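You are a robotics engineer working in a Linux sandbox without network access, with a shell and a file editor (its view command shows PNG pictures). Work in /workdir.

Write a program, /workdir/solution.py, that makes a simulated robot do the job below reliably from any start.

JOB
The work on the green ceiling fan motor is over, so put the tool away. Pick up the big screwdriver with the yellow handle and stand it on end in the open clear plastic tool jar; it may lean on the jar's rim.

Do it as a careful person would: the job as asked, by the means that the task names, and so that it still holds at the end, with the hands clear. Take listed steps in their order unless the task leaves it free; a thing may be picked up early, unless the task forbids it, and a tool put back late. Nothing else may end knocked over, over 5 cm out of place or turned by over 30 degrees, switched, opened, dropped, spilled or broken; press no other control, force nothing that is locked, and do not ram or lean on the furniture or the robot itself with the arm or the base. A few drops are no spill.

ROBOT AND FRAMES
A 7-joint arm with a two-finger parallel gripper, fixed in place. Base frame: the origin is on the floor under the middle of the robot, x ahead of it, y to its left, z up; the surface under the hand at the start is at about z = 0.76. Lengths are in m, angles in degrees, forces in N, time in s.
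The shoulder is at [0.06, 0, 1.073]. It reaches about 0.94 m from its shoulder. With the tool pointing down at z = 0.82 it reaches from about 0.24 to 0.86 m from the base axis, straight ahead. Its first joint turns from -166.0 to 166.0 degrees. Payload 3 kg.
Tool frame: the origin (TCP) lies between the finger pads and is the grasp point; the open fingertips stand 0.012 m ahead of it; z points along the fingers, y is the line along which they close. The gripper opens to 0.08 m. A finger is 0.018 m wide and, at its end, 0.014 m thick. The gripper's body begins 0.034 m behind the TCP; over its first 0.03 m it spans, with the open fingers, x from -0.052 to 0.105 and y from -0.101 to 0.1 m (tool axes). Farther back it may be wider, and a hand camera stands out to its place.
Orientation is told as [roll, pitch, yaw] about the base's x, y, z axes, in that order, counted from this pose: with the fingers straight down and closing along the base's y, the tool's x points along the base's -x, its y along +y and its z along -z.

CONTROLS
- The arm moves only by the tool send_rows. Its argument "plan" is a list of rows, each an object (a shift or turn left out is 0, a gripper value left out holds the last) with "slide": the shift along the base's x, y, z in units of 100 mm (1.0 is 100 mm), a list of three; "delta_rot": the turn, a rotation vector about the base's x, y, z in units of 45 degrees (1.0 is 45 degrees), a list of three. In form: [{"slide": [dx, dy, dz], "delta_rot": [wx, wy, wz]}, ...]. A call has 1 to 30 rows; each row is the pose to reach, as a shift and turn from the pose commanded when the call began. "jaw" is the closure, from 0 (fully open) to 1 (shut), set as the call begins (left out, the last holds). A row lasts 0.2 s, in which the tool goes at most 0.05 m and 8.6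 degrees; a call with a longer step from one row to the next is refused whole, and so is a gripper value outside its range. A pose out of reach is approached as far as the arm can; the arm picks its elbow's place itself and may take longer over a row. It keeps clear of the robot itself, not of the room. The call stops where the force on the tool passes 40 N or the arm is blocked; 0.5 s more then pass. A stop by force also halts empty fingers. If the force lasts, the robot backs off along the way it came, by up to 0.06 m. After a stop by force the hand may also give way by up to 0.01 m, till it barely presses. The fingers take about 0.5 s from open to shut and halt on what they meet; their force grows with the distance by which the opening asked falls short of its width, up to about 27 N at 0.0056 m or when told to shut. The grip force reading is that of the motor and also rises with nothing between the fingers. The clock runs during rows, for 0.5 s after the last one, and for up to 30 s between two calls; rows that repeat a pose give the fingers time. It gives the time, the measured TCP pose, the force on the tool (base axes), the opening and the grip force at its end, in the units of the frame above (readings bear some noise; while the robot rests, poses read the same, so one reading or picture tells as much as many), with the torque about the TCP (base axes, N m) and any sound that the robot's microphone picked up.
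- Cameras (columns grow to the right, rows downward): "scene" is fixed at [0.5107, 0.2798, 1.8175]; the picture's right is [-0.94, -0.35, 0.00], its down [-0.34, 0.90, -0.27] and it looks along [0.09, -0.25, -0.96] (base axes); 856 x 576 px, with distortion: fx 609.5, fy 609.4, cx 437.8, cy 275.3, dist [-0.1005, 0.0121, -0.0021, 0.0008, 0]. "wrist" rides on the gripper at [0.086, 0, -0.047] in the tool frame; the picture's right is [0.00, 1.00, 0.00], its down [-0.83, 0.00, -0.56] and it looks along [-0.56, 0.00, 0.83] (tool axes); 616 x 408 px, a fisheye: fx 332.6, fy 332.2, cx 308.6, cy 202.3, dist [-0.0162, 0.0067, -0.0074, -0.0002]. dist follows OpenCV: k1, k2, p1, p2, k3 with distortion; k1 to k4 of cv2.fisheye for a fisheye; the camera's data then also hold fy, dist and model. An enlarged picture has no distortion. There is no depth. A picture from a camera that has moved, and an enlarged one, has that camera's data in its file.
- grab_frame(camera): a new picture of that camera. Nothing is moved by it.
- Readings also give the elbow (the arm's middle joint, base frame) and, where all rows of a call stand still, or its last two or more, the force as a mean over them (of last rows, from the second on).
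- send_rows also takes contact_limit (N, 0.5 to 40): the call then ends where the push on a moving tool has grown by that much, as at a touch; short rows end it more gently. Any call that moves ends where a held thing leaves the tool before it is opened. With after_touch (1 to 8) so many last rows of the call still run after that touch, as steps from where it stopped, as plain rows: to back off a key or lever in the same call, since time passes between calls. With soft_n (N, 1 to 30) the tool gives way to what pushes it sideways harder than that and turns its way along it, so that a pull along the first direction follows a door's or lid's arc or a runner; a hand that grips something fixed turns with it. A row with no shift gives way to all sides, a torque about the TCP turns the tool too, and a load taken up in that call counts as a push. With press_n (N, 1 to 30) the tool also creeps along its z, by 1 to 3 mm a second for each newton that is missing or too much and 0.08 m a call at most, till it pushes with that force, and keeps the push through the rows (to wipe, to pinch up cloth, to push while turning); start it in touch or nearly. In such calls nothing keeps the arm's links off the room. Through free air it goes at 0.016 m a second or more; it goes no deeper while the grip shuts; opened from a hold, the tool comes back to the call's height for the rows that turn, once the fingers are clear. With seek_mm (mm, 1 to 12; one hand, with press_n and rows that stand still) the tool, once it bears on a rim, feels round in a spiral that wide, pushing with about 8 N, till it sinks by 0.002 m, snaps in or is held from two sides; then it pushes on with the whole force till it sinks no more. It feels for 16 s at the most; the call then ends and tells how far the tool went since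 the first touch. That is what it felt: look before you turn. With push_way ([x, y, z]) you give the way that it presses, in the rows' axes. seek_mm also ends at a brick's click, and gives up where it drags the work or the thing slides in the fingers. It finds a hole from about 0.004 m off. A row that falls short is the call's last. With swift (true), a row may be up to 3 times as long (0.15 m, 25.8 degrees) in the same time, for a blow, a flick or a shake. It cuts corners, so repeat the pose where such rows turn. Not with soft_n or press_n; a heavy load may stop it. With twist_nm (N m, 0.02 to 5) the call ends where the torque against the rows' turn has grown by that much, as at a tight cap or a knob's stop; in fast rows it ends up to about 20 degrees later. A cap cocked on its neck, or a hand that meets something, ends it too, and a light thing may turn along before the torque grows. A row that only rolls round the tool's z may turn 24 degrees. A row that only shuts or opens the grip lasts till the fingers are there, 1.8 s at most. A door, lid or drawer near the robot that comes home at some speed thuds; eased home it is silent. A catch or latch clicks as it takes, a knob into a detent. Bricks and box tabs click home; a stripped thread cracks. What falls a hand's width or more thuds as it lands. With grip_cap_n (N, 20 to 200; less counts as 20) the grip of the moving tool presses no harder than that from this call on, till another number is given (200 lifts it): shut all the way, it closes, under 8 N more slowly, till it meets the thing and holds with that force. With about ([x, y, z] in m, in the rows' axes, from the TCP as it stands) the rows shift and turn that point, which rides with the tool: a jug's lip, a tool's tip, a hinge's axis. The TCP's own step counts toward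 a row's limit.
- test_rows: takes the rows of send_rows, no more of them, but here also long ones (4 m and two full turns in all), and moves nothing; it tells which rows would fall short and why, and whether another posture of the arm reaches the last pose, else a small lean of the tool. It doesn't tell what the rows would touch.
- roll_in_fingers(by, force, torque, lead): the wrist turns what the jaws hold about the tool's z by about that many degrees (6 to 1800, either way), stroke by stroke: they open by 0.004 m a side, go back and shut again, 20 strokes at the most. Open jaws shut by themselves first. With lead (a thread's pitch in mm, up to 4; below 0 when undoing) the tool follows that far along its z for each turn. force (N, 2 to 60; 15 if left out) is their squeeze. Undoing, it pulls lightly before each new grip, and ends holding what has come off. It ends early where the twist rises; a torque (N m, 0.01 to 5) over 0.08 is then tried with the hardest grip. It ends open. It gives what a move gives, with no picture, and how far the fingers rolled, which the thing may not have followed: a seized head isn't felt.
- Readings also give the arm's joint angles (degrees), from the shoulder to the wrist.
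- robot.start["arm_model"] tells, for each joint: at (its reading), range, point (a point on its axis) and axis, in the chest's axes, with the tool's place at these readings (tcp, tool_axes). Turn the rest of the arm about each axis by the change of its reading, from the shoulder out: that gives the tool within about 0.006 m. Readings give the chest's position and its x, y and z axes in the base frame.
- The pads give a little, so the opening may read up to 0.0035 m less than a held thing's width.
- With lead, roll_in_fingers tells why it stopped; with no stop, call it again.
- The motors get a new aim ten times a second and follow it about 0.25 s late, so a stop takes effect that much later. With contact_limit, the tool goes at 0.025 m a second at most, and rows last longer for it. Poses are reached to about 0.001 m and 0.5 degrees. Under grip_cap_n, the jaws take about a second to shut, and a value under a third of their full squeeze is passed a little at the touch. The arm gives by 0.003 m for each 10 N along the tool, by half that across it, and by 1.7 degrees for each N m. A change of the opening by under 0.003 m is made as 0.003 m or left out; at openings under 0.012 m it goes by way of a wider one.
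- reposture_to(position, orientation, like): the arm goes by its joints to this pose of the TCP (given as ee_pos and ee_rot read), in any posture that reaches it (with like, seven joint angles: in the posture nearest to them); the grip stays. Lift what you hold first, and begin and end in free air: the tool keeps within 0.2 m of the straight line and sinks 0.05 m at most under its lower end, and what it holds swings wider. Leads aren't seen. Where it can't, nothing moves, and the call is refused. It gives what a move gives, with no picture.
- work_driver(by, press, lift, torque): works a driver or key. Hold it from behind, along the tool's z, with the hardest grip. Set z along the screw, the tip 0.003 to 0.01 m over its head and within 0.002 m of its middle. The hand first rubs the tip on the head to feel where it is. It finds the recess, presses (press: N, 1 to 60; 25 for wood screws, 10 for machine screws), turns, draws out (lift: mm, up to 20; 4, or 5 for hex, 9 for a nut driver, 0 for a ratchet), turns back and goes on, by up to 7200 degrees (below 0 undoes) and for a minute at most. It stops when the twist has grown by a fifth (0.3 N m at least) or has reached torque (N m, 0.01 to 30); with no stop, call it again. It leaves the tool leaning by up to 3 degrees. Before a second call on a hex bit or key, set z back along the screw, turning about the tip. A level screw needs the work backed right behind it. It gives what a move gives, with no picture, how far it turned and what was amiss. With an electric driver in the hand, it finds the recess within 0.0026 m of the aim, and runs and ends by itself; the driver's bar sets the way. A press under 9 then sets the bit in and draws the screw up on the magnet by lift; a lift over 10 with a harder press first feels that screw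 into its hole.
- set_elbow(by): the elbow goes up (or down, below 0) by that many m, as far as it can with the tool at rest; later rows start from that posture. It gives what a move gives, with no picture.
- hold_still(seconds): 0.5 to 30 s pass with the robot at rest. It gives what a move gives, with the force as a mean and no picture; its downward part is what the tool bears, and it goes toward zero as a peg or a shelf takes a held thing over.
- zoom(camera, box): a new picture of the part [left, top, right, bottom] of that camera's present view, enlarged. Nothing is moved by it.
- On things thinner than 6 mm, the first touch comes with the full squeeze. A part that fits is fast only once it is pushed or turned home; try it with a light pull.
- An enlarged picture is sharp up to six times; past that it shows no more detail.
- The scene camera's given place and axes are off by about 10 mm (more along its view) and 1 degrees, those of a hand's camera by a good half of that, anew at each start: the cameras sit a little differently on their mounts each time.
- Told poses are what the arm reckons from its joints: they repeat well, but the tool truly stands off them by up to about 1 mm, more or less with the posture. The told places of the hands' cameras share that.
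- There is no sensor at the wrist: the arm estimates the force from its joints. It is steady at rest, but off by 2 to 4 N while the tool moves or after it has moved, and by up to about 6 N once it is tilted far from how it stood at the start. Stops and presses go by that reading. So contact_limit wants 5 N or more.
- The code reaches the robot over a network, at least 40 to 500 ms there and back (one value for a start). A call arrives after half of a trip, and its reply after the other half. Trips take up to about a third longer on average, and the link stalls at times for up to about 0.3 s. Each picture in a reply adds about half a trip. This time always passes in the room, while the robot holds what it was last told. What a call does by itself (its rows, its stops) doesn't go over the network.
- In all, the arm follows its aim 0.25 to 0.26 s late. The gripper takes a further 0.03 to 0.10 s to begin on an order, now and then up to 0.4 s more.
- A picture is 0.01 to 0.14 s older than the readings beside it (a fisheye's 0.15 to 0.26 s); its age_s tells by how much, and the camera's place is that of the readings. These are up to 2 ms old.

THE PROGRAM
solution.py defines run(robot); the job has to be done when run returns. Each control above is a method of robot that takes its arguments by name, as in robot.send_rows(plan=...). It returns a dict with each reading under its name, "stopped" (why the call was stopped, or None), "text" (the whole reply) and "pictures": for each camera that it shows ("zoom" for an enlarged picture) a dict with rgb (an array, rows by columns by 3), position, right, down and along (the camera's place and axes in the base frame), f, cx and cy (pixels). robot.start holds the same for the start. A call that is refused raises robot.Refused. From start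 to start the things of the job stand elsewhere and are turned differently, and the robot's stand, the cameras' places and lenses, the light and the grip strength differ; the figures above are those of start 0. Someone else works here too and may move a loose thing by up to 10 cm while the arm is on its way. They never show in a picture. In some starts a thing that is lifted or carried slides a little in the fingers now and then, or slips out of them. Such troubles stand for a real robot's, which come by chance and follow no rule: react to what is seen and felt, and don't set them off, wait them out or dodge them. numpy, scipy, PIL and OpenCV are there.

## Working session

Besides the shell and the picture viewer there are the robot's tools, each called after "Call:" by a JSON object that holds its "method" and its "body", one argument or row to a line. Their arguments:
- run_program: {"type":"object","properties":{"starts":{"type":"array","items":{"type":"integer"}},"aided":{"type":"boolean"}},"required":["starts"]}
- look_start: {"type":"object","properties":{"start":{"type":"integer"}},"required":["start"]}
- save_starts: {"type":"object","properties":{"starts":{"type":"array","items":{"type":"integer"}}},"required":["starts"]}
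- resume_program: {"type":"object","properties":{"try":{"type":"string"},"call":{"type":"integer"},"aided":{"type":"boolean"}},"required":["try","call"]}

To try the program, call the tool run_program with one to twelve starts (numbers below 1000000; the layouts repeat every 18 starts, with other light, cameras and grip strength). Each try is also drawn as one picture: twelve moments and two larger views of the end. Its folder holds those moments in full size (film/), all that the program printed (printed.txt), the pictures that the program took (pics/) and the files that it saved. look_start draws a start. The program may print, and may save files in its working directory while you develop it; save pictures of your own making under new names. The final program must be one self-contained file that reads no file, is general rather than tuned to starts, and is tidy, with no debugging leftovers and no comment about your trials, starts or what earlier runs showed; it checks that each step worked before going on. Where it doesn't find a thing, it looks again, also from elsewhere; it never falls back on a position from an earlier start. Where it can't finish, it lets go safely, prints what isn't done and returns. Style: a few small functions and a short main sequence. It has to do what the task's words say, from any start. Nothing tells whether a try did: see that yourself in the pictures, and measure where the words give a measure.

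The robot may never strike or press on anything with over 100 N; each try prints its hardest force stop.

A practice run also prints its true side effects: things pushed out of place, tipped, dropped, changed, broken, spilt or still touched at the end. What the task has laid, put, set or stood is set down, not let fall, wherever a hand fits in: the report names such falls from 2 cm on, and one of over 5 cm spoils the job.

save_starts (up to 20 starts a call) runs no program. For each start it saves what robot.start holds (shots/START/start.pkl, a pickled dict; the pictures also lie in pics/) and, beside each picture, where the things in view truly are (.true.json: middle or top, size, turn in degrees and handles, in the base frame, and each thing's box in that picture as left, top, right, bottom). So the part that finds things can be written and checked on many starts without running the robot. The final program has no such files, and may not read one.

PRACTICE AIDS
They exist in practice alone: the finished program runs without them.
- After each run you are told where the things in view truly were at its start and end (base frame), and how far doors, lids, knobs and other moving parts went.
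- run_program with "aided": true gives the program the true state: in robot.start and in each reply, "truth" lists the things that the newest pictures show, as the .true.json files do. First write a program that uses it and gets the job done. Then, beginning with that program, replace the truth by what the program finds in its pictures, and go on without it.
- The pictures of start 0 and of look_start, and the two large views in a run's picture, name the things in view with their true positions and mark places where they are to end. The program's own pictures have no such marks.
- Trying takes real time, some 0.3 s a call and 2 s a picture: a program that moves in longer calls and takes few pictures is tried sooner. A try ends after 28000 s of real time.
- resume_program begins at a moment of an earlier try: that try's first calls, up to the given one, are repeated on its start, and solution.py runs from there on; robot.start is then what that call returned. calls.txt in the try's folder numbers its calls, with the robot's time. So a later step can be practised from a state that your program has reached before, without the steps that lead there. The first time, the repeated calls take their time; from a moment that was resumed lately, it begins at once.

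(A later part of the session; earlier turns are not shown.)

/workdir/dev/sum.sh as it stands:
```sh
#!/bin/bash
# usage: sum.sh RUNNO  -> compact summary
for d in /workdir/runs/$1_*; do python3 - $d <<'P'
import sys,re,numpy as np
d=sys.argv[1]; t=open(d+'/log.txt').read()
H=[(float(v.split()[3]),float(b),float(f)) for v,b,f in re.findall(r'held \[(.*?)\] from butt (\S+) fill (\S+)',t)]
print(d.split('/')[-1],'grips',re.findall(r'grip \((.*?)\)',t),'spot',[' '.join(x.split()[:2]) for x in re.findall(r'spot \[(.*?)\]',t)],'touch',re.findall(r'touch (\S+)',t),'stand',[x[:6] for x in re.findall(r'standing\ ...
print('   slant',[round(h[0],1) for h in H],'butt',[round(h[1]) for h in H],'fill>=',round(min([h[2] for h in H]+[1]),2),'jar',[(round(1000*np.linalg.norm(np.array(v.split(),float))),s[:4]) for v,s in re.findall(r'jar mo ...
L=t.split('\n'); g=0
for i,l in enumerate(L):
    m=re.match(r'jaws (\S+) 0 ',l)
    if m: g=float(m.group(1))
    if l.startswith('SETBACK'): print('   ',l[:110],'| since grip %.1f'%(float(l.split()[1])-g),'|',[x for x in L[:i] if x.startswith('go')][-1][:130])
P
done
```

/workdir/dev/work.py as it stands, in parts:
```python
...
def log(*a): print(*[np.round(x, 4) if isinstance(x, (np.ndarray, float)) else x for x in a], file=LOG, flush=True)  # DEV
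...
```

Call:
{"method": "run_program", "body": {
  "starts": [143,144,145,146,147,148,149,150,151,152,153,154]
}}

```text
start 143: the program ran to its end; ended at 196 s after 134 calls; force stops 0; side effects: none; picture: runs/030_start143/film.png
truly, at the start (base frame, m): yellow screwdriver middle [0.561, 0.427, 0.772], turned 157.0 degrees; plastic jar middle [0.865, 0.067, 0.85], turned -90.0 degrees
truly, at the end (base frame, m): yellow screwdriver middle [0.871, 0.063, 0.875], turned 68.0 degrees; plastic jar middle [0.866, 0.067, 0.85], turned -90.0 degrees; green screwdriver middle [0.875, 0.069, 0.814], turned 103.0 degrees; small screwdriver middle [0.842, 0.248, 0.765], turned 64.0 degrees; cover screw middle [0.942, 0.308, 0.801], turned -90.0 degrees; centre punch middle [0.86, 0.065, 0.802], turned 104.0 degrees; big spanner middle [0.846, 0.147, 0.766], turned -177.0 degrees; small spanner middle [0.881, 0.185, 0.762], turned 138.0 degrees; blue pliers middle [0.721, 0.072, 0.766], turned -159.0 degrees; ring spanner middle [0.934, 0.191, 0.767], turned -62.0 degrees; old bearing middle [0.832, 0.075, 0.769], turned -90.0 degrees; cover screw middle [0.871, 0.437, 0.801], turned -90.0 degrees; blue pliers handle middle [0.736, 0.06, 0.766], turned to 0.0 degrees (shut 0.0, open 32.0); hex screw middle [0.947, 0.282, 0.764], turned 145.0 degrees; wire connector middle [0.835, 0.045, 0.772], turned -90.0 degrees; small washer middle [0.947, 0.257, 0.761], turned -30.0 degrees
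truly, parts that move: blue pliers handle turns from 0 (shut) to 32 (open) degrees: 0 at the start, 0 to 0 on the way, 0 at the end; green motor shaft turns from 0 (shut) to 360 (open) degrees: -0 at the start, -0 to -0 on the way, -0 at the end; red pliers handle turns from 0 (shut) to 32 (open) degrees: -0 at the start, -0 to -0 on the way, -0 at the end
Setback: a move was cut short (stopped in row 14: the held thing left the tool; the commanded pose is now the measured one)
Setback: a move was cut short (stopped in row 9: the held thing left the tool; the commanded pose is now the measured one)
Setback: a move was cut short (stopped in row 5: the held thing left the tool; the commanded pose is now the measured one)
The screwdriver stands in the jar.

start 144: the program ran to its end; ended at 101 s after 62 calls; force stops 0; side effects: none; picture: runs/030_start144/film.png
truly, at the start (base frame, m): yellow screwdriver middle [0.596, 0.272, 0.772], turned -40.0 degrees; plastic jar middle [0.815, -0.033, 0.85], turned -90.0 degrees
truly, at the end (base frame, m): yellow screwdriver middle [0.824, -0.038, 0.875], turned 73.0 degrees; plastic jar middle [0.816, -0.033, 0.85], turned -90.0 degrees; green screwdriver middle [0.825, -0.031, 0.814], turned 103.0 degrees; small screwdriver middle [0.792, 0.148, 0.765], turned 64.0 degrees; cover screw middle [0.892, 0.208, 0.801], turned -90.0 degrees; centre punch middle [0.81, -0.035, 0.802], turned 104.0 degrees; big spanner middle [0.796, 0.047, 0.766], turned -177.0 degrees; small spanner middle [0.831, 0.085, 0.762], turned 138.0 degrees; ring spanner middle [0.884, 0.091, 0.767], turned -62.0 degrees; cover screw middle [0.821, 0.337, 0.801], turned -90.0 degrees; old bearing middle [0.782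, -0.025, 0.769], turned -90.0 degrees; blue pliers middle [0.671, -0.028, 0.766], turned -159.0 degrees; blue pliers handle middle [0.686, -0.04, 0.766], turned to 0.0 degrees (shut 0.0, open 32.0); hex screw middle [0.897, 0.182, 0.764], turned 145.0 degrees; small washer middle [0.897, 0.157, 0.761], turned -30.0 degrees; green motor shaft middle [0.893, 0.292, 0.794], turned to -0.0 degrees (shut 0.0, open 360.0)
truly, parts that move: blue pliers handle turns from 0 (shut) to 32 (open) degrees: 0 at the start, 0 to 0 on the way, 0 at the end; green motor shaft turns from 0 (shut) to 360 (open) degrees: -0 at the start, -0 to -0 on the way, -0 at the end; red pliers handle turns from 0 (shut) to 32 (open) degrees: -0 at the start, -0 to -0 on the way, -0 at the end
The screwdriver stands in the jar.

start 145: the program ran to its end; ended at 270 s after 160 calls; force stops 0; side effects: none; picture: runs/030_start145/film.png
truly, at the start (base frame, m): yellow screwdriver middle [0.508, 0.385, 0.772], turned -160.0 degrees; plastic jar middle [0.815, 0.067, 0.85], turned -90.0 degrees
truly, at the end (base frame, m): yellow screwdriver middle [0.818, 0.064, 0.875], turned 80.0 degrees; plastic jar middle [0.816, 0.067, 0.85], turned -90.0 degrees; small screwdriver middle [0.792, 0.248, 0.765], turned 64.0 degrees; green screwdriver middle [0.825, 0.069, 0.814], turned 103.0 degrees; cover screw middle [0.892, 0.308, 0.801], turned -90.0 degrees; big spanner middle [0.796, 0.147, 0.766], turned -177.0 degrees; centre punch middle [0.81, 0.065, 0.802], turned 104.0 degrees; small spanner middle [0.831, 0.185, 0.762], turned 138.0 degrees; cover screw middle [0.821, 0.437, 0.801], turned -90.0 degrees; ring spanner middle [0.884, 0.191, 0.767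], turned -62.0 degrees; blue pliers middle [0.671, 0.072, 0.766], turned -159.0 degrees; old bearing middle [0.782, 0.075, 0.769], turned -90.0 degrees; blue pliers handle middle [0.686, 0.06, 0.766], turned to 0.0 degrees (shut 0.0, open 32.0); green motor shaft middle [0.893, 0.392, 0.794], turned to -0.0 degrees (shut 0.0, open 360.0); hex screw middle [0.897, 0.282, 0.764], turned 145.0 degrees; green fan motor middle [0.893, 0.392, 0.79], turned -90.0 degrees
truly, parts that move: blue pliers handle turns from 0 (shut) to 32 (open) degrees: 0 at the start, 0 to 0 on the way, 0 at the end; green motor shaft turns from 0 (shut) to 360 (open) degrees: -0 at the start, -0 to -0 on the way, -0 at the end; red pliers handle turns from 0 (shut) to 32 (open) degrees: -0 at the start, -0 to -0 on the way, -0 at the end
Setback: a move was cut short (stopped in row 9: the held thing left the tool; the commanded pose is now the measured one)
Setback: a move was cut short (stopped in row 7: the held thing left the tool; the commanded pose is now the measured one)
Setback: a move was cut short (stopped in row 4: the held thing left the tool; the commanded pose is now the measured one)
Setback: a move was cut short (stopped in row 6: the held thing left the tool; the commanded pose is now the measured one)
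Setback: a move was cut short (stopped in row 8: the held thing left the tool; the commanded pose is now the measured one)
The screwdriver stands in the jar.

start 146: the program ran to its end; ended at 115 s after 63 calls; force stops 0; side effects: none; picture: runs/030_start146/film.png
truly, at the start (base frame, m): yellow screwdriver middle [0.622, 0.338, 0.772], turned -81.0 degrees; plastic jar middle [0.815, 0.117, 0.85], turned -90.0 degrees; pry bar middle [0.558, 0.012, 0.767], turned -162.0 degrees
truly, at the end (base frame, m): yellow screwdriver middle [0.824, 0.11, 0.876], turned 68.0 degrees; plastic jar middle [0.816, 0.117, 0.85], turned -90.0 degrees; green screwdriver middle [0.825, 0.119, 0.814], turned 103.0 degrees; small screwdriver middle [0.792, 0.298, 0.765], turned 64.0 degrees; centre punch middle [0.81, 0.115, 0.802], turned 104.0 degrees; big spanner middle [0.796, 0.197, 0.766], turned -177.0 degrees; cover screw middle [0.892, 0.358, 0.801], turned -90.0 degrees; small spanner middle [0.831, 0.235, 0.762], turned 138.0 degrees; blue pliers middle [0.671, 0.122, 0.766], turned -159.0 degrees; old bearing middle [0.782, 0.125, 0.769], turned -90.0 degrees; ring spanner middle [0.884, 0.241, 0.767], turned -62.0 degrees; blue pliers handle middle [0.686, 0.11, 0.766], turned to 0.0 degrees (shut 0.0, open 32.0); wire connector middle [0.785, 0.095, 0.772], turned -90.0 degrees; hex nut middle [0.852, 0.131, 0.767], turned -40.0 degrees; hex screw middle [0.897, 0.332, 0.764], turned 145.0 degrees; small washer middle [0.897, 0.307, 0.761], turned -30.0 degrees
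truly, parts that move: blue pliers handle turns from 0 (shut) to 32 (open) degrees: 0 at the start, 0 to 0 on the way, 0 at the end; green motor shaft turns from 0 (shut) to 360 (open) degrees: -0 at the start, -0 to -0 on the way, -0 at the end; red pliers handle turns from 0 (shut) to 32 (open) degrees: -0 at the start, -0 to -0 on the way, -0 at the end
The screwdriver stands in the jar.

start 147: the program ran to its end; ended at 133 s after 63 calls; force stops 0; side effects: none; picture: runs/030_start147/film.png
truly, at the start (base frame, m): yellow screwdriver middle [0.697, 0.404, 0.772], turned -65.0 degrees; plastic jar middle [0.865, 0.067, 0.85], turned -90.0 degrees
truly, at the end (base frame, m): yellow screwdriver middle [0.87, 0.063, 0.875], turned 66.0 degrees; plastic jar middle [0.866, 0.067, 0.85], turned -90.0 degrees; green screwdriver middle [0.875, 0.069, 0.814], turned 103.0 degrees; small screwdriver middle [0.842, 0.248, 0.765], turned 64.0 degrees; cover screw middle [0.942, 0.308, 0.801], turned -90.0 degrees; centre punch middle [0.86, 0.065, 0.802], turned 104.0 degrees; big spanner middle [0.846, 0.147, 0.766], turned -177.0 degrees; small spanner middle [0.881, 0.185, 0.762], turned 138.0 degrees; brown wire middle [0.935, 0.416, 0.828]; yellow wire middle [0.943, 0.417, 0.828]; blue pliers middle [0.721, 0.072, 0.766], turned -159.0 degrees; cover screw middle [0.871, 0.437, 0.801], turned -90.0 degrees; old bearing middle [0.832, 0.075, 0.769], turned -90.0 degrees; ring spanner middle [0.934, 0.191, 0.767], turned -62.0 degrees; blue pliers handle middle [0.736, 0.06, 0.766], turned to 0.0 degrees (shut 0.0, open 32.0); hex screw middle [0.947, 0.282, 0.764], turned 145.0 degrees
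truly, parts that move: blue pliers handle turns from 0 (shut) to 32 (open) degrees: 0 at the start, 0 to 0 on the way, 0 at the end; green motor shaft turns from 0 (shut) to 360 (open) degrees: -0 at the start, -0 to -0 on the way, -0 at the end; red pliers handle turns from 0 (shut) to 32 (open) degrees: -0 at the start, -0 to -0 on the way, -0 at the end
The screwdriver stands in the jar.

start 148: the program ran to its end; ended at 113 s after 61 calls; force stops 0; side effects: none; picture: runs/030_start148/film.png
truly, at the start (base frame, m): yellow screwdriver middle [0.529, 0.31, 0.772], turned -141.0 degrees; plastic jar middle [0.815, 0.067, 0.85], turned -90.0 degrees; pry bar middle [0.558, -0.037, 0.767], turned -162.0 degrees; red pliers handle middle [0.668, -0.003, 0.773], turned to -0.0 degrees (shut 0.0, open 32.0); red pliers middle [0.66, 0.02, 0.77], turned -179.0 degrees; blue pliers handle middle [0.686, 0.06, 0.766], turned to 0.0 degrees (shut 0.0, open 32.0); blue pliers middle [0.671, 0.072, 0.766], turned -159.0 degrees
truly, at the end (base frame, m): yellow screwdriver middle [0.824, 0.063, 0.874], turned 78.0 degrees; plastic jar middle [0.816, 0.067, 0.85], turned -90.0 degrees; small screwdriver middle [0.792, 0.248, 0.765], turned 64.0 degrees; cover screw middle [0.892, 0.308, 0.801], turned -90.0 degrees; green screwdriver middle [0.825, 0.069, 0.814], turned 103.0 degrees; brown wire middle [0.885, 0.416, 0.828]; big spanner middle [0.796, 0.147, 0.766], turned -177.0 degrees; cover screw middle [0.821, 0.437, 0.801], turned -90.0 degrees; yellow wire middle [0.893, 0.417, 0.828]; centre punch middle [0.81, 0.065, 0.802], turned 104.0 degrees; small spanner middle [0.831, 0.185, 0.762], turned 138.0 degrees; blue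 pliers middle [0.671, 0.072, 0.766], turned -159.0 degrees; ring spanner middle [0.884, 0.191, 0.767], turned -62.0 degrees; green motor shaft middle [0.893, 0.392, 0.794], turned to -0.0 degrees (shut 0.0, open 360.0); old bearing middle [0.782, 0.075, 0.769], turned -90.0 degrees; green fan motor middle [0.893, 0.392, 0.79], turned -90.0 degrees
truly, parts that move: red pliers handle turns from 0 (shut) to 32 (open) degrees: -0 at the start, -0 to -0 on the way, -0 at the end; blue pliers handle turns from 0 (shut) to 32 (open) degrees: 0 at the start, 0 to 0 on the way, 0 at the end; green motor shaft turns from 0 (shut) to 360 (open) degrees: -0 at the start, -0 to -0 on the way, -0 at the end
The screwdriver stands in the jar.

start 149: the program ran to its end; ended at 291 s after 195 calls; force stops 0; side effects: none; picture: runs/030_start149/film.png
truly, at the start (base frame, m): yellow screwdriver middle [0.543, 0.331, 0.772], turned -176.0 degrees; plastic jar middle [0.815, 0.067, 0.85], turned -90.0 degrees
truly, at the end (base frame, m): yellow screwdriver middle [0.822, 0.062, 0.875], turned 69.0 degrees; plastic jar middle [0.816, 0.067, 0.85], turned -90.0 degrees; green screwdriver middle [0.825, 0.069, 0.814], turned 103.0 degrees; small screwdriver middle [0.792, 0.248, 0.765], turned 64.0 degrees; cover screw middle [0.892, 0.308, 0.801], turned -90.0 degrees; centre punch middle [0.81, 0.065, 0.802], turned 104.0 degrees; big spanner middle [0.796, 0.147, 0.766], turned -177.0 degrees; small spanner middle [0.831, 0.185, 0.762], turned 138.0 degrees; brown wire middle [0.885, 0.416, 0.828]; yellow wire middle [0.893, 0.417, 0.828]; blue pliers middle [0.671, 0.072, 0.766], turned -159.0 degrees; ring spanner middle [0.884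, 0.191, 0.767], turned -62.0 degrees; old bearing middle [0.782, 0.075, 0.769], turned -90.0 degrees; cover screw middle [0.821, 0.437, 0.801], turned -90.0 degrees; blue pliers handle middle [0.686, 0.06, 0.766], turned to 0.0 degrees (shut 0.0, open 32.0); hex screw middle [0.897, 0.282, 0.764], turned 145.0 degrees
truly, parts that move: blue pliers handle turns from 0 (shut) to 32 (open) degrees: 0 at the start, 0 to 0 on the way, 0 at the end; green motor shaft turns from 0 (shut) to 360 (open) degrees: -0 at the start, -0 to -0 on the way, -0 at the end; red pliers handle turns from 0 (shut) to 32 (open) degrees: -0 at the start, -0 to -0 on the way, -0 at the end
Setback: a move was cut short (stopped in row 9: the held thing left the tool; the commanded pose is now the measured one)
Setback: a move was cut short (stopped in row 6: the held thing left the tool; the commanded pose is now the measured one)
Setback: a move was cut short (stopped in row 15: the held thing left the tool; the commanded pose is now the measured one)
Setback: a move was cut short (stopped in row 5: the held thing left the tool; the commanded pose is now the measured one)
Setback: a move was cut short (out of reach)
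Setback: a move was cut short (out of reach)
The screwdriver stands in the jar.

start 150: the program ran to its end; ended at 156 s after 101 calls; force stops 0; side effects: none; picture: runs/030_start150/film.png
truly, at the start (base frame, m): yellow screwdriver middle [0.611, 0.368, 0.772], turned -71.0 degrees; plastic jar middle [0.865, 0.067, 0.85], turned -90.0 degrees
truly, at the end (base frame, m): yellow screwdriver middle [0.872, 0.062, 0.876], turned 70.0 degrees; plastic jar middle [0.866, 0.067, 0.85], turned -90.0 degrees; green screwdriver middle [0.875, 0.069, 0.814], turned 103.0 degrees; small screwdriver middle [0.842, 0.248, 0.765], turned 64.0 degrees; cover screw middle [0.942, 0.308, 0.801], turned -90.0 degrees; centre punch middle [0.86, 0.065, 0.802], turned 104.0 degrees; big spanner middle [0.846, 0.147, 0.766], turned -177.0 degrees; small spanner middle [0.881, 0.185, 0.762], turned 138.0 degrees; brown wire middle [0.935, 0.416, 0.828]; ring spanner middle [0.934, 0.191, 0.767], turned -62.0 degrees; old bearing middle [0.832, 0.075, 0.769], turned -90.0 degrees; cover screw middle [0.871, 0.437, 0.801], turned -90.0 degrees; blue pliers middle [0.721, 0.072, 0.766], turned -159.0 degrees; blue pliers handle middle [0.736, 0.06, 0.766], turned to 0.0 degrees (shut 0.0, open 32.0); hex screw middle [0.947, 0.282, 0.764], turned 145.0 degrees; green motor shaft middle [0.943, 0.392, 0.794], turned to -0.0 degrees (shut 0.0, open 360.0)
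truly, parts that move: blue pliers handle turns from 0 (shut) to 32 (open) degrees: 0 at the start, 0 to 0 on the way, 0 at the end; green motor shaft turns from 0 (shut) to 360 (open) degrees: -0 at the start, -0 to -0 on the way, -0 at the end; red pliers handle turns from 0 (shut) to 32 (open) degrees: -0 at the start, -0 to -0 on the way, -0 at the end
Setback: a move was cut short (stopped in row 8: the held thing left the tool; the commanded pose is now the measured one)
The screwdriver stands in the jar.

start 151: the program ran to its end; ended at 109 s after 63 calls; force stops 0; side effects: none; picture: runs/030_start151/film.png
truly, at the start (base frame, m): yellow screwdriver middle [0.643, 0.348, 0.772], turned -43.0 degrees; plastic jar middle [0.865, 0.017, 0.85], turned -90.0 degrees
truly, at the end (base frame, m): yellow screwdriver middle [0.871, 0.011, 0.875], turned 62.0 degrees; plastic jar middle [0.866, 0.017, 0.85], turned -90.0 degrees; small screwdriver middle [0.842, 0.198, 0.765], turned 64.0 degrees; green screwdriver middle [0.875, 0.019, 0.814], turned 103.0 degrees; cover screw middle [0.942, 0.258, 0.801], turned -90.0 degrees; big spanner middle [0.846, 0.097, 0.766], turned -177.0 degrees; centre punch middle [0.86, 0.015, 0.802], turned 104.0 degrees; brown wire middle [0.935, 0.366, 0.828]; small spanner middle [0.881, 0.135, 0.762], turned 138.0 degrees; yellow wire middle [0.943, 0.367, 0.828]; blue pliers middle [0.721, 0.022, 0.766], turned -159.0 degrees; blue pliers handle middle [0.736, 0.01, 0.766], turned to 0.0 degrees (shut 0.0, open 32.0); old bearing middle [0.832, 0.025, 0.769], turned -90.0 degrees; ring spanner middle [0.934, 0.141, 0.767], turned -62.0 degrees; green motor shaft middle [0.943, 0.342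, 0.794], turned to -0.0 degrees (shut 0.0, open 360.0); green fan motor middle [0.943, 0.342, 0.79], turned -90.0 degrees
truly, parts that move: blue pliers handle turns from 0 (shut) to 32 (open) degrees: 0 at the start, 0 to 0 on the way, 0 at the end; green motor shaft turns from 0 (shut) to 360 (open) degrees: -0 at the start, -0 to -0 on the way, -0 at the end; red pliers handle turns from 0 (shut) to 32 (open) degrees: -0 at the start, -0 to -0 on the way, -0 at the end
The screwdriver stands in the jar.

start 152: the program ran to its end; ended at 214 s after 133 calls; force stops 0; side effects: none; picture: runs/030_start152/film.png
truly, at the start (base frame, m): yellow screwdriver middle [0.535, 0.469, 0.772], turned 170.0 degrees; plastic jar middle [0.815, 0.067, 0.85], turned -90.0 degrees; pry bar middle [0.558, -0.038, 0.767], turned -162.0 degrees
truly, at the end (base frame, m): yellow screwdriver middle [0.823, 0.062, 0.876], turned 74.0 degrees; plastic jar middle [0.816, 0.067, 0.85], turned -90.0 degrees; green screwdriver middle [0.825, 0.069, 0.814], turned 103.0 degrees; small screwdriver middle [0.792, 0.248, 0.765], turned 64.0 degrees; centre punch middle [0.81, 0.065, 0.802], turned 104.0 degrees; big spanner middle [0.796, 0.147, 0.766], turned -177.0 degrees; small spanner middle [0.831, 0.185, 0.762], turned 138.0 degrees; blue pliers middle [0.671, 0.072, 0.766], turned -159.0 degrees; old bearing middle [0.782, 0.075, 0.769], turned -90.0 degrees; ring spanner middle [0.884, 0.191, 0.767], turned -62.0 degrees; blue pliers handle middle [0.686, 0.06, 0.766], turned to 0.0 degrees (shut 0.0, open 32.0); cover screw middle [0.821, 0.437, 0.801], turned -90.0 degrees; wire connector middle [0.785, 0.045, 0.772], turned -90.0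 degrees; hex screw middle [0.897, 0.282, 0.764], turned 145.0 degrees; hex nut middle [0.852, 0.081, 0.767], turned -40.0 degrees; hex screw middle [0.912, 0.263, 0.764], turned 45.0 degrees
truly, parts that move: blue pliers handle turns from 0 (shut) to 32 (open) degrees: 0 at the start, 0 to 0 on the way, 0 at the end; red pliers handle turns from 0 (shut) to 32 (open) degrees: -0 at the start, -0 to -0 on the way, -0 at the end; green motor shaft turns from 0 (shut) to 360 (open) degrees: -0 at the start, -0 to -0 on the way, -0 at the end
Setback: a move was cut short (stopped in row 5: the held thing left the tool; the commanded pose is now the measured one)
Setback: a move was cut short (stopped in row 13: the held thing left the tool; the commanded pose is now the measured one)
Setback: a move was cut short (stopped in row 7: the held thing left the tool; the commanded pose is now the measured one)
The screwdriver stands in the jar.

start 153: the program ran to its end; ended at 323 s after 190 calls; force stops 0; side effects: none; picture: runs/030_start153/film.png
truly, at the start (base frame, m): yellow screwdriver middle [0.686, 0.39, 0.772], turned -97.0 degrees; plastic jar middle [0.815, 0.067, 0.85], turned -90.0 degrees
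truly, at the end (base frame, m): yellow screwdriver middle [0.732, 0.081, 0.794], turned 116.0 degrees; plastic jar middle [0.816, 0.067, 0.85], turned -90.0 degrees
truly, parts that move: blue pliers handle turns from 0 (shut) to 32 (open) degrees: 0 at the start, 0 to 0 on the way, 0 at the end; green motor shaft turns from 0 (shut) to 360 (open) degrees: -0 at the start, -0 to -0 on the way, -0 at the end; red pliers handle turns from 0 (shut) to 32 (open) degrees: -0 at the start, -0 to -0 on the way, -0 at the end
Setback: a move was cut short (stopped in row 5: the held thing left the tool; the commanded pose is now the measured one)
Setback: a move was cut short (stopped in row 8: the held thing left the tool; the commanded pose is now the measured one)
Setback: the screwdriver is out of reach
Setback: a move was cut short (stopped in row 5: the held thing left the tool; the commanded pose is now the measured one)
Setback: a move was cut short (stopped in row 9: the held thing left the tool; the commanded pose is now the measured one)
Setback: the screwdriver is out of reach
Setback: the screwdriver is out of reach
Not done: the screwdriver does not stand in the jar.

start 154: the program ran to its end; ended at 189 s after 87 calls; force stops 0; side effects: none; picture: runs/030_start154/film.png
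truly, at the start (base frame, m): yellow screwdriver middle [0.639, 0.393, 0.772], turned -107.0 degrees; plastic jar middle [0.865, 0.117, 0.85], turned -90.0 degrees
truly, at the end (base frame, m): yellow screwdriver middle [0.871, 0.114, 0.874], turned 75.0 degrees; plastic jar middle [0.866, 0.117, 0.85], turned -90.0 degrees; green screwdriver middle [0.875, 0.119, 0.814], turned 103.0 degrees; small screwdriver middle [0.842, 0.298, 0.765], turned 64.0 degrees; centre punch middle [0.86, 0.115, 0.802], turned 104.0 degrees; big spanner middle [0.846, 0.197, 0.766], turned -177.0 degrees; cover screw middle [0.942, 0.358, 0.801], turned -90.0 degrees; small spanner middle [0.881, 0.235, 0.762], turned 138.0 degrees; blue pliers middle [0.721, 0.122, 0.766], turned -159.0 degrees; blue pliers handle middle [0.736, 0.11, 0.766], turned to 0.0 degrees (shut 0.0, open 32.0); old bearing middle [0.832, 0.125, 0.769], turned -90.0 degrees; brown wire middle [0.935, 0.466, 0.828]; ring spanner middle [0.934, 0.241, 0.767], turned -62.0 degrees; yellow wire middle [0.943, 0.467, 0.828]; cover screw middle [0.871, 0.487, 0.801], turned -90.0 degrees; wire connector middle [0.836, 0.095, 0.772], turned -90.0 degrees
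truly, parts that move: blue pliers handle turns from 0 (shut) to 32 (open) degrees: 0 at the start, 0 to 0 on the way, 0 at the end; green motor shaft turns from 0 (shut) to 360 (open) degrees: -0 at the start, -0 to -0 on the way, -0 at the end; red pliers handle turns from 0 (shut) to 32 (open) degrees: -0 at the start, -0 to -0 on the way, -0 at the end
Setback: a move was cut short (stopped in row 5: the held thing left the tool; the commanded pose is now the measured one)
The screwdriver stands in the jar.
```

```bash
cd /workdir && bash dev/sum.sh 030 | cut -c1-260
```

```text
030_start143 grips ['0.068, 0, 0', '0.027, 16, 0', '0.068, 0, 0', '0.027, 16, 0', '0.027, 16, 0'] spot ['0.0195 0.0325', '0.0195 0.0325', '0.0195 0.0325', '0.0195 0.0325'] touch ['0.0031'] stand ['0.0031', '0.0031', '0.0035', '0.0035', '0.014']
   slant [16.3, 15.9, 14.7, 15.8, 15.5, 15.4, 15.6, 15.5, 15.5] butt [28, 27, 26, 27, 27, 27, 27, 27, 27] fill>= 0.96 jar [(4, '0.62'), (113, '0.19')]
    SETBACK 54.2 a move was cut short (stopped in row 14: the held thing left the tool; the commanded pose is now  | since grip 3.9 | go 54.2 [  0.5113   0.3581   0.9734 300.7519   0.      31.2861] [ 0.0046 -0.0067 -0.002   0.1817  0.2208  2.2133] w 0.0 F [0.9
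    SETBACK 85.3 a move was cut short (stopped in row 9: the held thing left the tool; the commanded pose is now t | since grip 2.1 | go 85.3 [  0.5726   0.2531   0.8084 300.746    0.      90.    ] [ 0.0002 -0.0005 -0.0001 -0.246   0.     -0.1   ] w 0.0 F [-1.
    SETBACK 121.2 a move was cut short (stopped in row 5: the held thing left the tool; the commanded pose is now  | since grip 5.9 | go 121.2 [  0.6586   0.2354   1.1842 300.746   -0.      14.747 ] [-0.0793  0.07   -0.0996 -0.1203 -0.1215  9.1527] w 0.0 F [-0
030_start144 grips ['0.068, 0, 0', '0.027, 16, 0'] spot ['0.0185 0.033'] touch ['0.0005'] stand ['0.0', '0.0127']
   slant [15.7, 15.0, 14.9, 15.0, 15.0, 14.9] butt [25, 25, 24, 24, 25, 24] fill>= 0.96 jar [(6, '0.65'), (103, '0.21')]
030_start145 grips ['0.068, 0, 0', '0.068, 0, 0', '0.068, 0, 0', '0.068, 0, 0', '0.088, 0, 0', '0.027, 16, 0'] spot ['0.0195 0.0325', '0.0195 0.0325', '0.0195 0.0325', '0.0195 0.0325', '0.0195 0.0325', '0.0195 0.0325'] touch ['-0.002'] stand ['0.001', '0.001',
   slant [16.2, 16.6, 16.8, 17.2, 18.1, 18.9] butt [26, 25, 25, 20, 20, 20] fill>= 0.98 jar [(4, '0.64'), (4, '0.19')]
    SETBACK 37.5 a move was cut short (stopped in row 9: the held thing left the tool; the commanded pose is now t | since grip 2.5 | go 37.5 [  0.5718   0.2546   0.8084 300.9141   0.      90.    ] [ 0.0247  0.0376  0.0007 49.3859  0.3     0.    ] w 0.0 F [0.6
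    SETBACK 76.9 a move was cut short (stopped in row 7: the held thing left the tool; the commanded pose is now t | since grip 2.0 | go 76.9 [  0.5718   0.2546   0.8084 300.9141   0.      90.    ] [ 0.0209  0.0221 -0.0001 32.186   0.1    -0.1   ] w 0.0 F [0.2
    SETBACK 113.3 a move was cut short (stopped in row 4: the held thing left the tool; the commanded pose is now  | since grip 1.7 | go 113.3 [  0.5718   0.2546   0.8084 300.9141   0.      90.    ] [ 0.0164  0.0259  0.     28.5859  0.     -0.1   ] w 0.0 F [1.
    SETBACK 149.7 a move was cut short (stopped in row 6: the held thing left the tool; the commanded pose is now  | since grip 2.0 | go 149.7 [  0.5718   0.2546   0.8084 300.9141   0.      90.    ] [ 0.0088  0.0074  0.0004 17.8857  0.1     0.1   ] w 0.0 F [1.
    SETBACK 186.2 a move was cut short (stopped in row 8: the held thing left the tool; the commanded pose is now  | since grip 2.1 | go 186.2 [  0.5616   0.2717   0.8084 300.9141   0.      90.    ] [0.0003 0.0009 0.     0.6857 0.1    0.1   ] w 0.0 F [-0.2, 0.
030_start146 grips ['0.068, 0, 0', '0.027, 16, 0'] spot ['0.0195 0.0325'] touch ['0.0019'] stand ['0.002', '0.0137']
   slant [15.6, 15.4, 14.8, 15.3, 14.3, 15.0] butt [27, 28, 28, 28, 28, 29] fill>= 0.96 jar [(4, '0.53'), (99, '0.17')]
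030_start147 grips ['0.068, 0, 0', '0.027, 16, 0'] spot ['0.0215 0.031'] touch ['0.0021'] stand ['0.0031', '0.014']
   slant [16.1, 16.1, 15.7, 15.7, 15.3, 15.6] butt [27, 27, 27, 27, 27, 27] fill>= 0.94 jar [(3, '0.59'), (103, '0.20')]
030_start148 grips ['0.068, 0, 0', '0.027, 16, 0'] spot ['0.0175 0.0335'] touch ['-0.0'] stand ['0.0028', '0.0137']
   slant [15.9, 15.9, 15.8, 15.7, 15.7, 15.9] butt [27, 27, 27, 27, 27, 27] fill>= 0.95 jar [(3, '0.61'), (97, '0.22')]
030_start149 grips ['0.068, 0, 0', '0.027, 16, 0', '0.068, 0, 0', '0.068, 0, 0', '0.027, 16, 0', '0.068, 0, 0', '0.088, 0, 0', '0.027, 16, 0'] spot ['0.0195 0.0325', '0.0195 0.0325', '0.0195 0.0325', '0.0195 0.0325', '0.0195 0.0325', '0.0195 0.0325'] touch ['0
   slant [15.4, 15.7, 15.7, 15.7, 15.6, 14.8, 14.9, 15.3] butt [27, 27, 27, 27, 26, 26, 26, 27] fill>= 0.97 jar [(3, '0.61'), (3, '0.22')]
    SETBACK 50.9 a move was cut short (stopped in row 9: the held thing left the tool; the commanded pose is now t | since grip 2.5 | go 50.9 [  0.5069   0.3605   0.9746 300.9894   0.      30.4052] [ 0.0575 -0.0956 -0.067  -0.1894  0.     34.4948] w 0.0 F [0.5
    SETBACK 80.2 a move was cut short (stopped in row 6: the held thing left the tool; the commanded pose is now t | since grip 1.7 | go 80.2 [  0.5715   0.2552   0.8084 300.9894   0.      90.    ] [ 0.0248  0.0225  0.     12.0117  0.2    -0.3   ] w 0.0 F [-0.
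    SETBACK 131.0 a move was cut short (stopped in row 15: the held thing left the tool; the commanded pose is now | since grip 4.2 | go 131.0 [  0.5062   0.3605   0.9742 300.9894   0.      30.6903] [-0.0004  0.0002  0.0001 -0.017   0.1015 -0.1904] w 0.0 F [-0
    SETBACK 171.6 a move was cut short (stopped in row 5: the held thing left the tool; the commanded pose is now  | since grip 1.2 | go 171.6 [  0.5715   0.2552   0.8084 300.9894   0.      90.    ] [-0.1142 -0.0694 -0.0005 -6.6899 -0.3    -0.1   ] w 0.0 F [-1
    SETBACK 216.4 a move was cut short (out of reach) | since grip 4.2 | go 216.4 [  0.5612   0.2724   0.7764 300.9894   0.      90.    ] [ 0.0014  0.0011  0.0074 -0.2883  0.3    -0.2   ] w 0.022 F [-2.2
    SETBACK 220.0 a move was cut short (out of reach) | since grip 7.8 | go 220.0 [  0.5626   0.2735   1.01   300.701    0.3     89.8   ] [-0.0018 -0.001  -0.0073  0.099  -0.4     0.2   ] w 0.05 F [-0.3,
030_start150 grips ['0.068, 0, 0', '0.027, 16, 0', '0.068, 0, 0', '0.027, 16, 0'] spot ['0.0185 0.033', '0.0175 0.0335'] touch ['0.0014'] stand ['0.002', '0.002', '0.0145']
   slant [15.6, 15.7, 15.1, 16.0, 14.4, 13.8, 14.8] butt [27, 27, 27, 24, 20, 19, 16] fill>= 0.93 jar [(4, '0.68'), (1, '0.21')]
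    SETBACK 64.8 a move was cut short (stopped in row 8: the held thing left the tool; the commanded pose is now t | since grip 2.6 | go 64.8 [  0.5108   0.3595   0.9741 300.8344   0.      30.5559] [ 0.0609 -0.1037 -0.08   -0.1699 -0.0935 38.6441] w 0.0 F [0.9
030_start151 grips ['0.068, 0, 0', '0.027, 16, 0'] spot ['0.0195 0.0325'] touch ['0.0032'] stand ['0.0028', '0.0133']
   slant [14.9, 14.0, 13.7, 13.1, 12.9, 12.7] butt [27, 27, 27, 24, 24, 24] fill>= 0.97 jar [(3, '0.67'), (2, '0.25')]
030_start152 grips ['0.068, 0, 0', '0.088, 0, 0', '0.068, 0, 0', '0.027, 16, 0', '0.027, 16, 0'] spot ['0.0185 0.033', '0.0185 0.033', '0.0185 0.033', '0.0185 0.033'] touch ['0.0012'] stand ['0.0031', '0.0031', '0.0031', '0.0031', '0.0133']
   slant [15.5, 15.7, 15.7, 15.6, 15.6, 15.5, 16.1] butt [25, 25, 26, 26, 26, 23, 21] fill>= 0.96 jar [(4, '0.66'), (108, '0.19')]
    SETBACK 44.0 a move was cut short (stopped in row 5: the held thing left the tool; the commanded pose is now t | since grip 1.5 | go 44.0 [  0.5708   0.2566   0.8084 301.1398   0.      90.    ] [ 0.0169  0.1548  0.0001 42.4609  0.2    -0.2   ] w 0.0 F [-0.
    SETBACK 92.0 a move was cut short (stopped in row 13: the held thing left the tool; the commanded pose is now  | since grip 3.0 | go 92.0 [  0.5605   0.2736   0.8084 301.133    0.      90.    ] [ 0.0091  0.009   0.0003 21.3663  0.2     0.2   ] w 0.0 F [0.4
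    SETBACK 142.8 a move was cut short (stopped in row 7: the held thing left the tool; the commanded pose is now  | since grip 2.3 | go 142.8 [  0.5061   0.3648   0.9768 301.133    0.      30.5354] [ 0.0713 -0.118  -0.1016 -0.1562 -0.0973 46.0645] w 0.0 F [0.
030_start153 grips ['0.068, 180, 0', '0.027, 16, 0', '0.027, 16, 0', '0.17, 0, 0', '0.13, 0, 0', '0.088, 180, 0', '0.17, 0, 0', '0.068, 180, 0', '0.027, 16, 0'] spot ['0.021 0.0315', '0.021 0.0315', '0.021 0.0315', '0.021 0.0315', '0.021 0.0315', '0.0195 0.032
   slant [16.1, 16.3, 16.1, 16.0, 15.9] butt [27, 27, 27, 27, 28] fill>= 0.95 jar []
    SETBACK 81.6 a move was cut short (stopped in row 5: the held thing left the tool; the commanded pose is now t | since grip 2.2 | go 81.6 [  0.5064   0.3609   0.9746 300.9894   0.      31.1131] [ 0.0758 -0.1268 -0.1266 -0.1787  0.0994 52.7869] w 0.0 F [-1.
    SETBACK 121.5 a move was cut short (stopped in row 8: the held thing left the tool; the commanded pose is now  | since grip 7.1 | go 121.5 [  0.6238   0.2497   1.1829 300.9959  -0.      16.0586] [-0.0074  0.0061 -0.0106 -0.3089  0.0872  0.8412] w 0.0 F [-0
    SETBACK 151.0 the screwdriver is out of reach | since grip 36.6 | go 149.7 [  0.6472   0.184    1.01   330.8761   0.      88.    ] [-0.0004 -0.      0.      0.3319  0.1998 -0.3   ] w 0.0795 F [0.4
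    SETBACK 197.4 a move was cut short (stopped in row 5: the held thing left the tool; the commanded pose is now  | since grip 1.5 | go 197.4 [  0.5608   0.2731   0.8084 121.0712   0.      90.    ] [ 0.1022 -0.0805  0.0008 24.1288 -0.3     0.    ] w 0.0 F [0.
    SETBACK 285.6 a move was cut short (stopped in row 9: the held thing left the tool; the commanded pose is now  | since grip 7.4 | go 285.6 [  0.6234   0.2497   1.1822 301.0712  -0.      15.9025] [-0.0002 -0.0003  0.0001  0.0133  0.1103  0.0971] w 0.0 F [0.
    SETBACK 305.1 the screwdriver is out of reach | since grip 26.9 | go 305.1 [  0.4833   0.2973   1.18   301.0579   0.      85.    ] [-0.0002  0.0012  0.0008 -0.1401  0.1992 -0.1   ] w 0.08 F [-0.2,
    SETBACK 322.0 the screwdriver is out of reach | since grip 43.8 | go 322.0 [  0.4833   0.2973   1.18   301.0646   0.      85.    ] [-0.0005  0.0001  0.0007  0.1536  0.1992 -0.2   ] w 0.08 F [3.1, 
030_start154 grips ['0.068, 180, 0', '0.088, 180, 0', '0.027, 16, 0'] spot ['0.0195 0.0325', '0.0195 0.0325'] touch ['0.0011'] stand ['0.0014', '0.002', '0.0129']
   slant [15.9, 15.8, 15.5, 14.7, 14.7, 14.8] butt [26, 25, 26, 22, 22, 22] fill>= 0.95 jar [(4, '0.57'), (101, '0.15')]
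    SETBACK 49.8 a move was cut short (stopped in row 5: the held thing left the tool; the commanded pose is now t | since grip 1.8 | go 49.8 [  0.5706   0.2968   0.8084 144.8818   0.      90.    ] [ 0.0404  0.1122  0.0005 96.218   0.1     0.1   ] w 0.0 F [0.0
```

View /workdir/runs/030_start153/film.png

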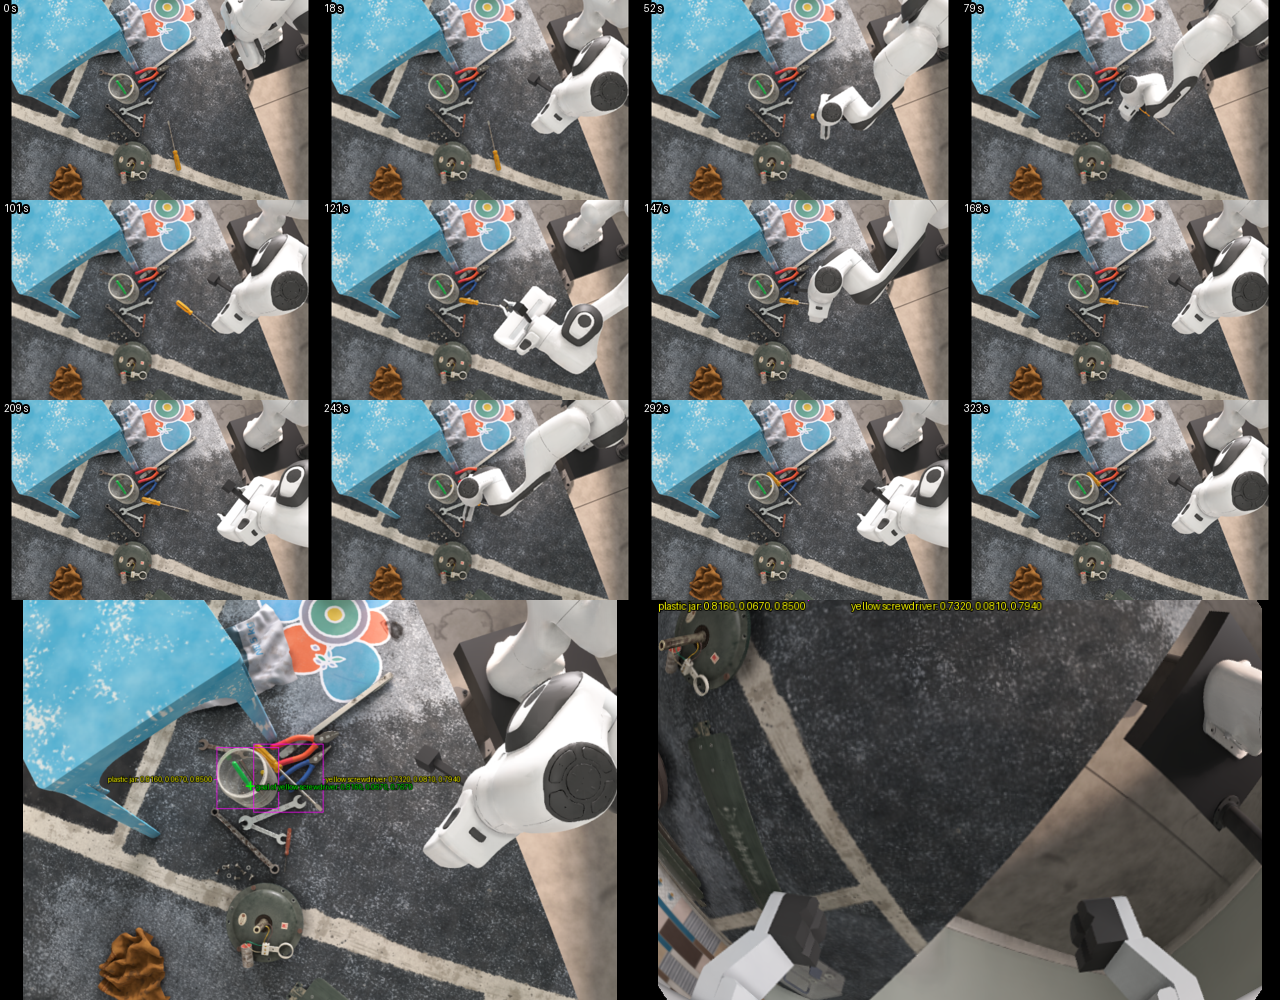

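```bash
cd /workdir && awk '/^SETBACK 171.6/{f=1} /^SETBACK 220.0/{f=0} f' runs/030_start149/log.txt | grep -E "^(go|jaws|grip|lying)" | cut -c1-250 | tail -18; echo; awk '/^SETBACK 121.5/{f=1} /^SETBACK 197.4/{f=0} f' runs/030_start153/log.txt | grep -E "^(grip|lying|SETB|jaws)" | cut -c1-200; echo;  awk '/^SETBACK 285.6/{f=1} f' runs/030_start153/log.txt | grep -E "^(grip|lying|SETB)" | cut -c1-200
```

```text
go 188.7 [  0.4837   0.2967   1.18   300.9894   0.      85.    ] [-0.0005 -0.0003  0.0002  0.2194  0.0996 -0.    ] w 0.08 F [0.4, 0.9, -1.8] q [64.8, -9.0, -26.0, 111.5, -9.1, 77.3, -80.0] None
lying? 0.4794 0.5030217 [  0.4538   0.1007 112.2251   0.2434]
lying? 0.8644 0 [  0.4164   0.1932 291.7612   0.1118]
grip (0.088, 0, 0) [  0.4205   0.1821   0.7734 292.2251   0.      90.    ]
go 198.3 [  0.4205   0.1821   1.01   292.2251   0.      88.    ] [ 0.0002 -0.0001 -0.0002  0.2629 -0.2998 -0.3   ] w 0.08 F [0.0, 2.0, -1.1] q [60.1, -23.5, -32.4, 149.0, -18.3, 53.2, -71.1] None
lying? 0.7463 0.58517766 [  0.453    0.1018 112.1388   0.2039]
lying? 1.3235 0 [  0.4149   0.1962 291.8947   0.0842]
go 205.6 [  0.4199   0.1834   0.8534 292.1388   0.      90.    ] [-0.0001  0.0002 -0.0003 -0.0388  0.      0.2   ] w 0.08 F [-1.1, 1.0, 0.4] q [64.5, 3.0, -36.5, 155.6, 5.3, 22.1, -89.0] None
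lying? 0.3636 0.6842098 [  0.4526   0.1005 112.1552  -0.0185]
lying? 1.0542 0 [  0.4151   0.1929 292.0872   0.1653]
jaws 206.8 0.0448 0.045 0.0 [-1.0, 1.1, 0.4] None
go 207.8 [  0.4194   0.182    0.8234 292.1552   0.      90.    ] [ 0.0001  0.0002  0.0002 -0.0552  0.      0.2   ] w 0.045 F [-1.3, 1.3, 0.5] q [65.8, 10.2, -34.8, 154.7, 19.8, 17.9, -99.6] None
go 210.8 [  0.4194   0.182    0.7734 292.1552   0.      90.    ] [-0.      0.0004  0.0002 -0.0552  0.      0.2   ] w 0.045 F [0.3, 0.1, 1.0] q [54.3, 20.2, -19.7, 151.4, 35.9, 11.7, -111.8] None
jaws 212.2 0 0.0224 32.8 [0.1, 0.0, 1.0] None
go 215.2 [  0.5612   0.2724   0.8084 300.9894   0.      90.    ] [-0.0001 -0.0002 -0.0002 -0.1894 -0.     -0.1   ] w 0.022 F [-0.6, 0.7, -0.2] q [55.0, 31.8, -25.3, 121.3, 25.1, 31.9, -109.3] None
go 216.4 [  0.5612   0.2724   0.7764 300.9894   0.      90.    ] [ 0.0014  0.0011  0.0074 -0.2883  0.3    -0.2   ] w 0.022 F [-2.2, 1.3, 15.3] q [53.1, 35.1, -22.8, 120.2, 26.7, 29.2, -110.3] None
jaws 217.8 0.05 0.05 0.0 [0.6, 0.9, -0.1] None
go 220.0 [  0.5626   0.2735   1.01   300.701    0.3     89.8   ] [-0.0018 -0.001  -0.0073  0.099  -0.4     0.2   ] w 0.05 F [-0.3, -0.1, -1.5] q [60.9, 9.6, -33.4, 118.7, 6.5, 53.5, -96.8] None

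SETBACK 121.5 a move was cut short (stopped in row 8: the held thing left the tool; the commanded pose is now the measured one)
jaws 122.8 0.08 0.0795 0.1 [-1.0, -1.8, 0.6] None
lying? 1.3231 0.7803383 [  0.7606   0.1209 151.0291   0.2517]
lying? 1.606 0 [  0.6733   0.1693 331.3147  -0.1697]
grip (0.17, 0, 0) [  0.6119   0.2033   0.7734 331.0291   0.      90.    ]
jaws 146.1 0.08 0.0795 0.2 [0.3, -0.6, -0.8] None
lying? 1.2969 0.093432665 [  0.7607   0.1208 150.8761   0.1978]
lying? 1.6112 0 [  0.6758   0.1682 330.9315  -0.1521]
grip (0.13, 0, 0) [  0.6472   0.184    0.7734 330.8761   0.      90.    ]
jaws 151.0 0.08 0.0795 0.0 [0.6, -1.9, -1.5] None
lying? 1.3799 0.027304411 [  0.7591   0.1218 150.954    0.4798]
lying? 1.4493 0.085232735 [  0.6885   0.1613 330.5959   0.594 ]
SETBACK 151.0 the screwdriver is out of reach
jaws 152.7 0.08 0.0795 0.1 [0.3, -2.0, -1.6] None
lying? 1.3084 0.74860644 [  0.7608   0.1207 150.8871   0.274 ]
lying? 1.6181 0 [  0.6734   0.1693 331.2947  -0.1089]
grip (0.088, 180, 0) [  0.6839   0.1635   0.7734 150.8871   0.      90.    ]
lying? 0.7527 0.963254 [  0.7734   0.1226 151.6861   0.5959]
lying? 1.0978 0 [  0.6849   0.1704 331.8167   0.561 ]
lying? 0.6914 0.7909715 [  0.776    0.1213 151.6917   0.9449]
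lying? 0.9176 0.042454004 [  0.6881   0.1687 331.6228   0.8137]
jaws 190.6 0.0448 0.0445 0.1 [1.2, -0.7, -0.4] None
jaws 195.9 0 0.0225 36.8 [0.7, -1.6, -0.5] None

SETBACK 285.6 a move was cut short (stopped in row 9: the held thing left the tool; the commanded pose is now the measured one)
lying? 2.0444 0.94332266 [  0.7734  -0.036  113.5695  -3.7582]
lying? 1.884 0 [  0.733    0.0577 293.3334  -4.8768]
SETBACK 305.1 the screwdriver is out of reach
lying? 2.0477 0.96456075 [  0.7734  -0.036  113.5037  -3.868 ]
lying? 1.9041 0 [  0.7331   0.0579 293.1136  -4.1909]
SETBACK 322.0 the screwdriver is out of reach
```

```bash
cd /workdir && python3 - <<'P'
import re,glob,numpy as np
for d in sorted(glob.glob('runs/020_*')+glob.glob('runs/030_*')+glob.glob('runs/018_*')):
    t=open(d+'/log.txt').read()
    m=re.findall(r'mouth \[(.*?)\] (\S+)',t)
    P=[np.array(a.split(),float)[:2] for a,b in m]; S=[float(b) for a,b in m]
    i=[k for k,l in enumerate(t.split('\n')) if l.startswith('spot')][0]
    ref=np.array(re.findall(r'mouth \[(.*?)\]','\n'.join(t.split('\n')[:i]))[-1].split(),float)[:2]
    print(d[5:],np.round(1000*(P[0]-ref)),round(S[0],2),end=' | ')
P
```

```text
018_start111 [ 9. -9.] 0.67 | 018_start120 [-9. -2.] 0.71 | 018_start121 [-4. -2.] 0.7 | 018_start122 [  2. -21.] 0.62 | 018_start123 [-11.  13.] 0.62 | 018_start124 [-3.  1.] 0.72 | 018_start125 [ 7. 16.] 0.64 | 018_start126 [15. -2.] 0.7 | 018_start127 [ 3. 14.] 0.78 | 018_start128 [-12. -18.] 0.69 | 018_start129 [10.  9.] 0.67 | 018_start130 [ 7. 22.] 0.73 | 020_start131 [-13.   3.] 0.73 | 020_start132 [-14. -15.] 0.67 | 020_start133 [9. 3.] 0.72 | 020_start134 [-4.  8.] 0.73 | 020_start135 [ 0. 22.] 0.65 | 020_start136 [  0. -39.] 0.63 | 020_start137 [ 4. 12.] 0.52 | 020_start138 [ -1. -13.] 0.75 | 020_start139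 [-1.  8.] 0.72 | 020_start140 [-6.  9.] 0.69 | 020_start141 [ 14. -16.] 0.74 | 020_start142 [12.  9.] 0.64 | 030_start143 [ 2. -9.] 0.72 | 030_start144 [-18. -21.] 0.71 | 030_start145 [2. 9.] 0.73 | 030_start146 [ 15. -16.] 0.69 | 030_start147 [-4. -3.] 0.69 | 030_start148 [-7. 19.] 0.48 | 030_start149 [ 4. -6.] 0.72 | 030_start150 [ 16. -10.] 0.64 | 030_start151 [-36.   6.] 0.74 | 030_start152 [  6. -18.] 0.72 | 030_start153 [-10.   0.] 0.76 | 030_start154 [-7. -5.] 0.63 | 
```

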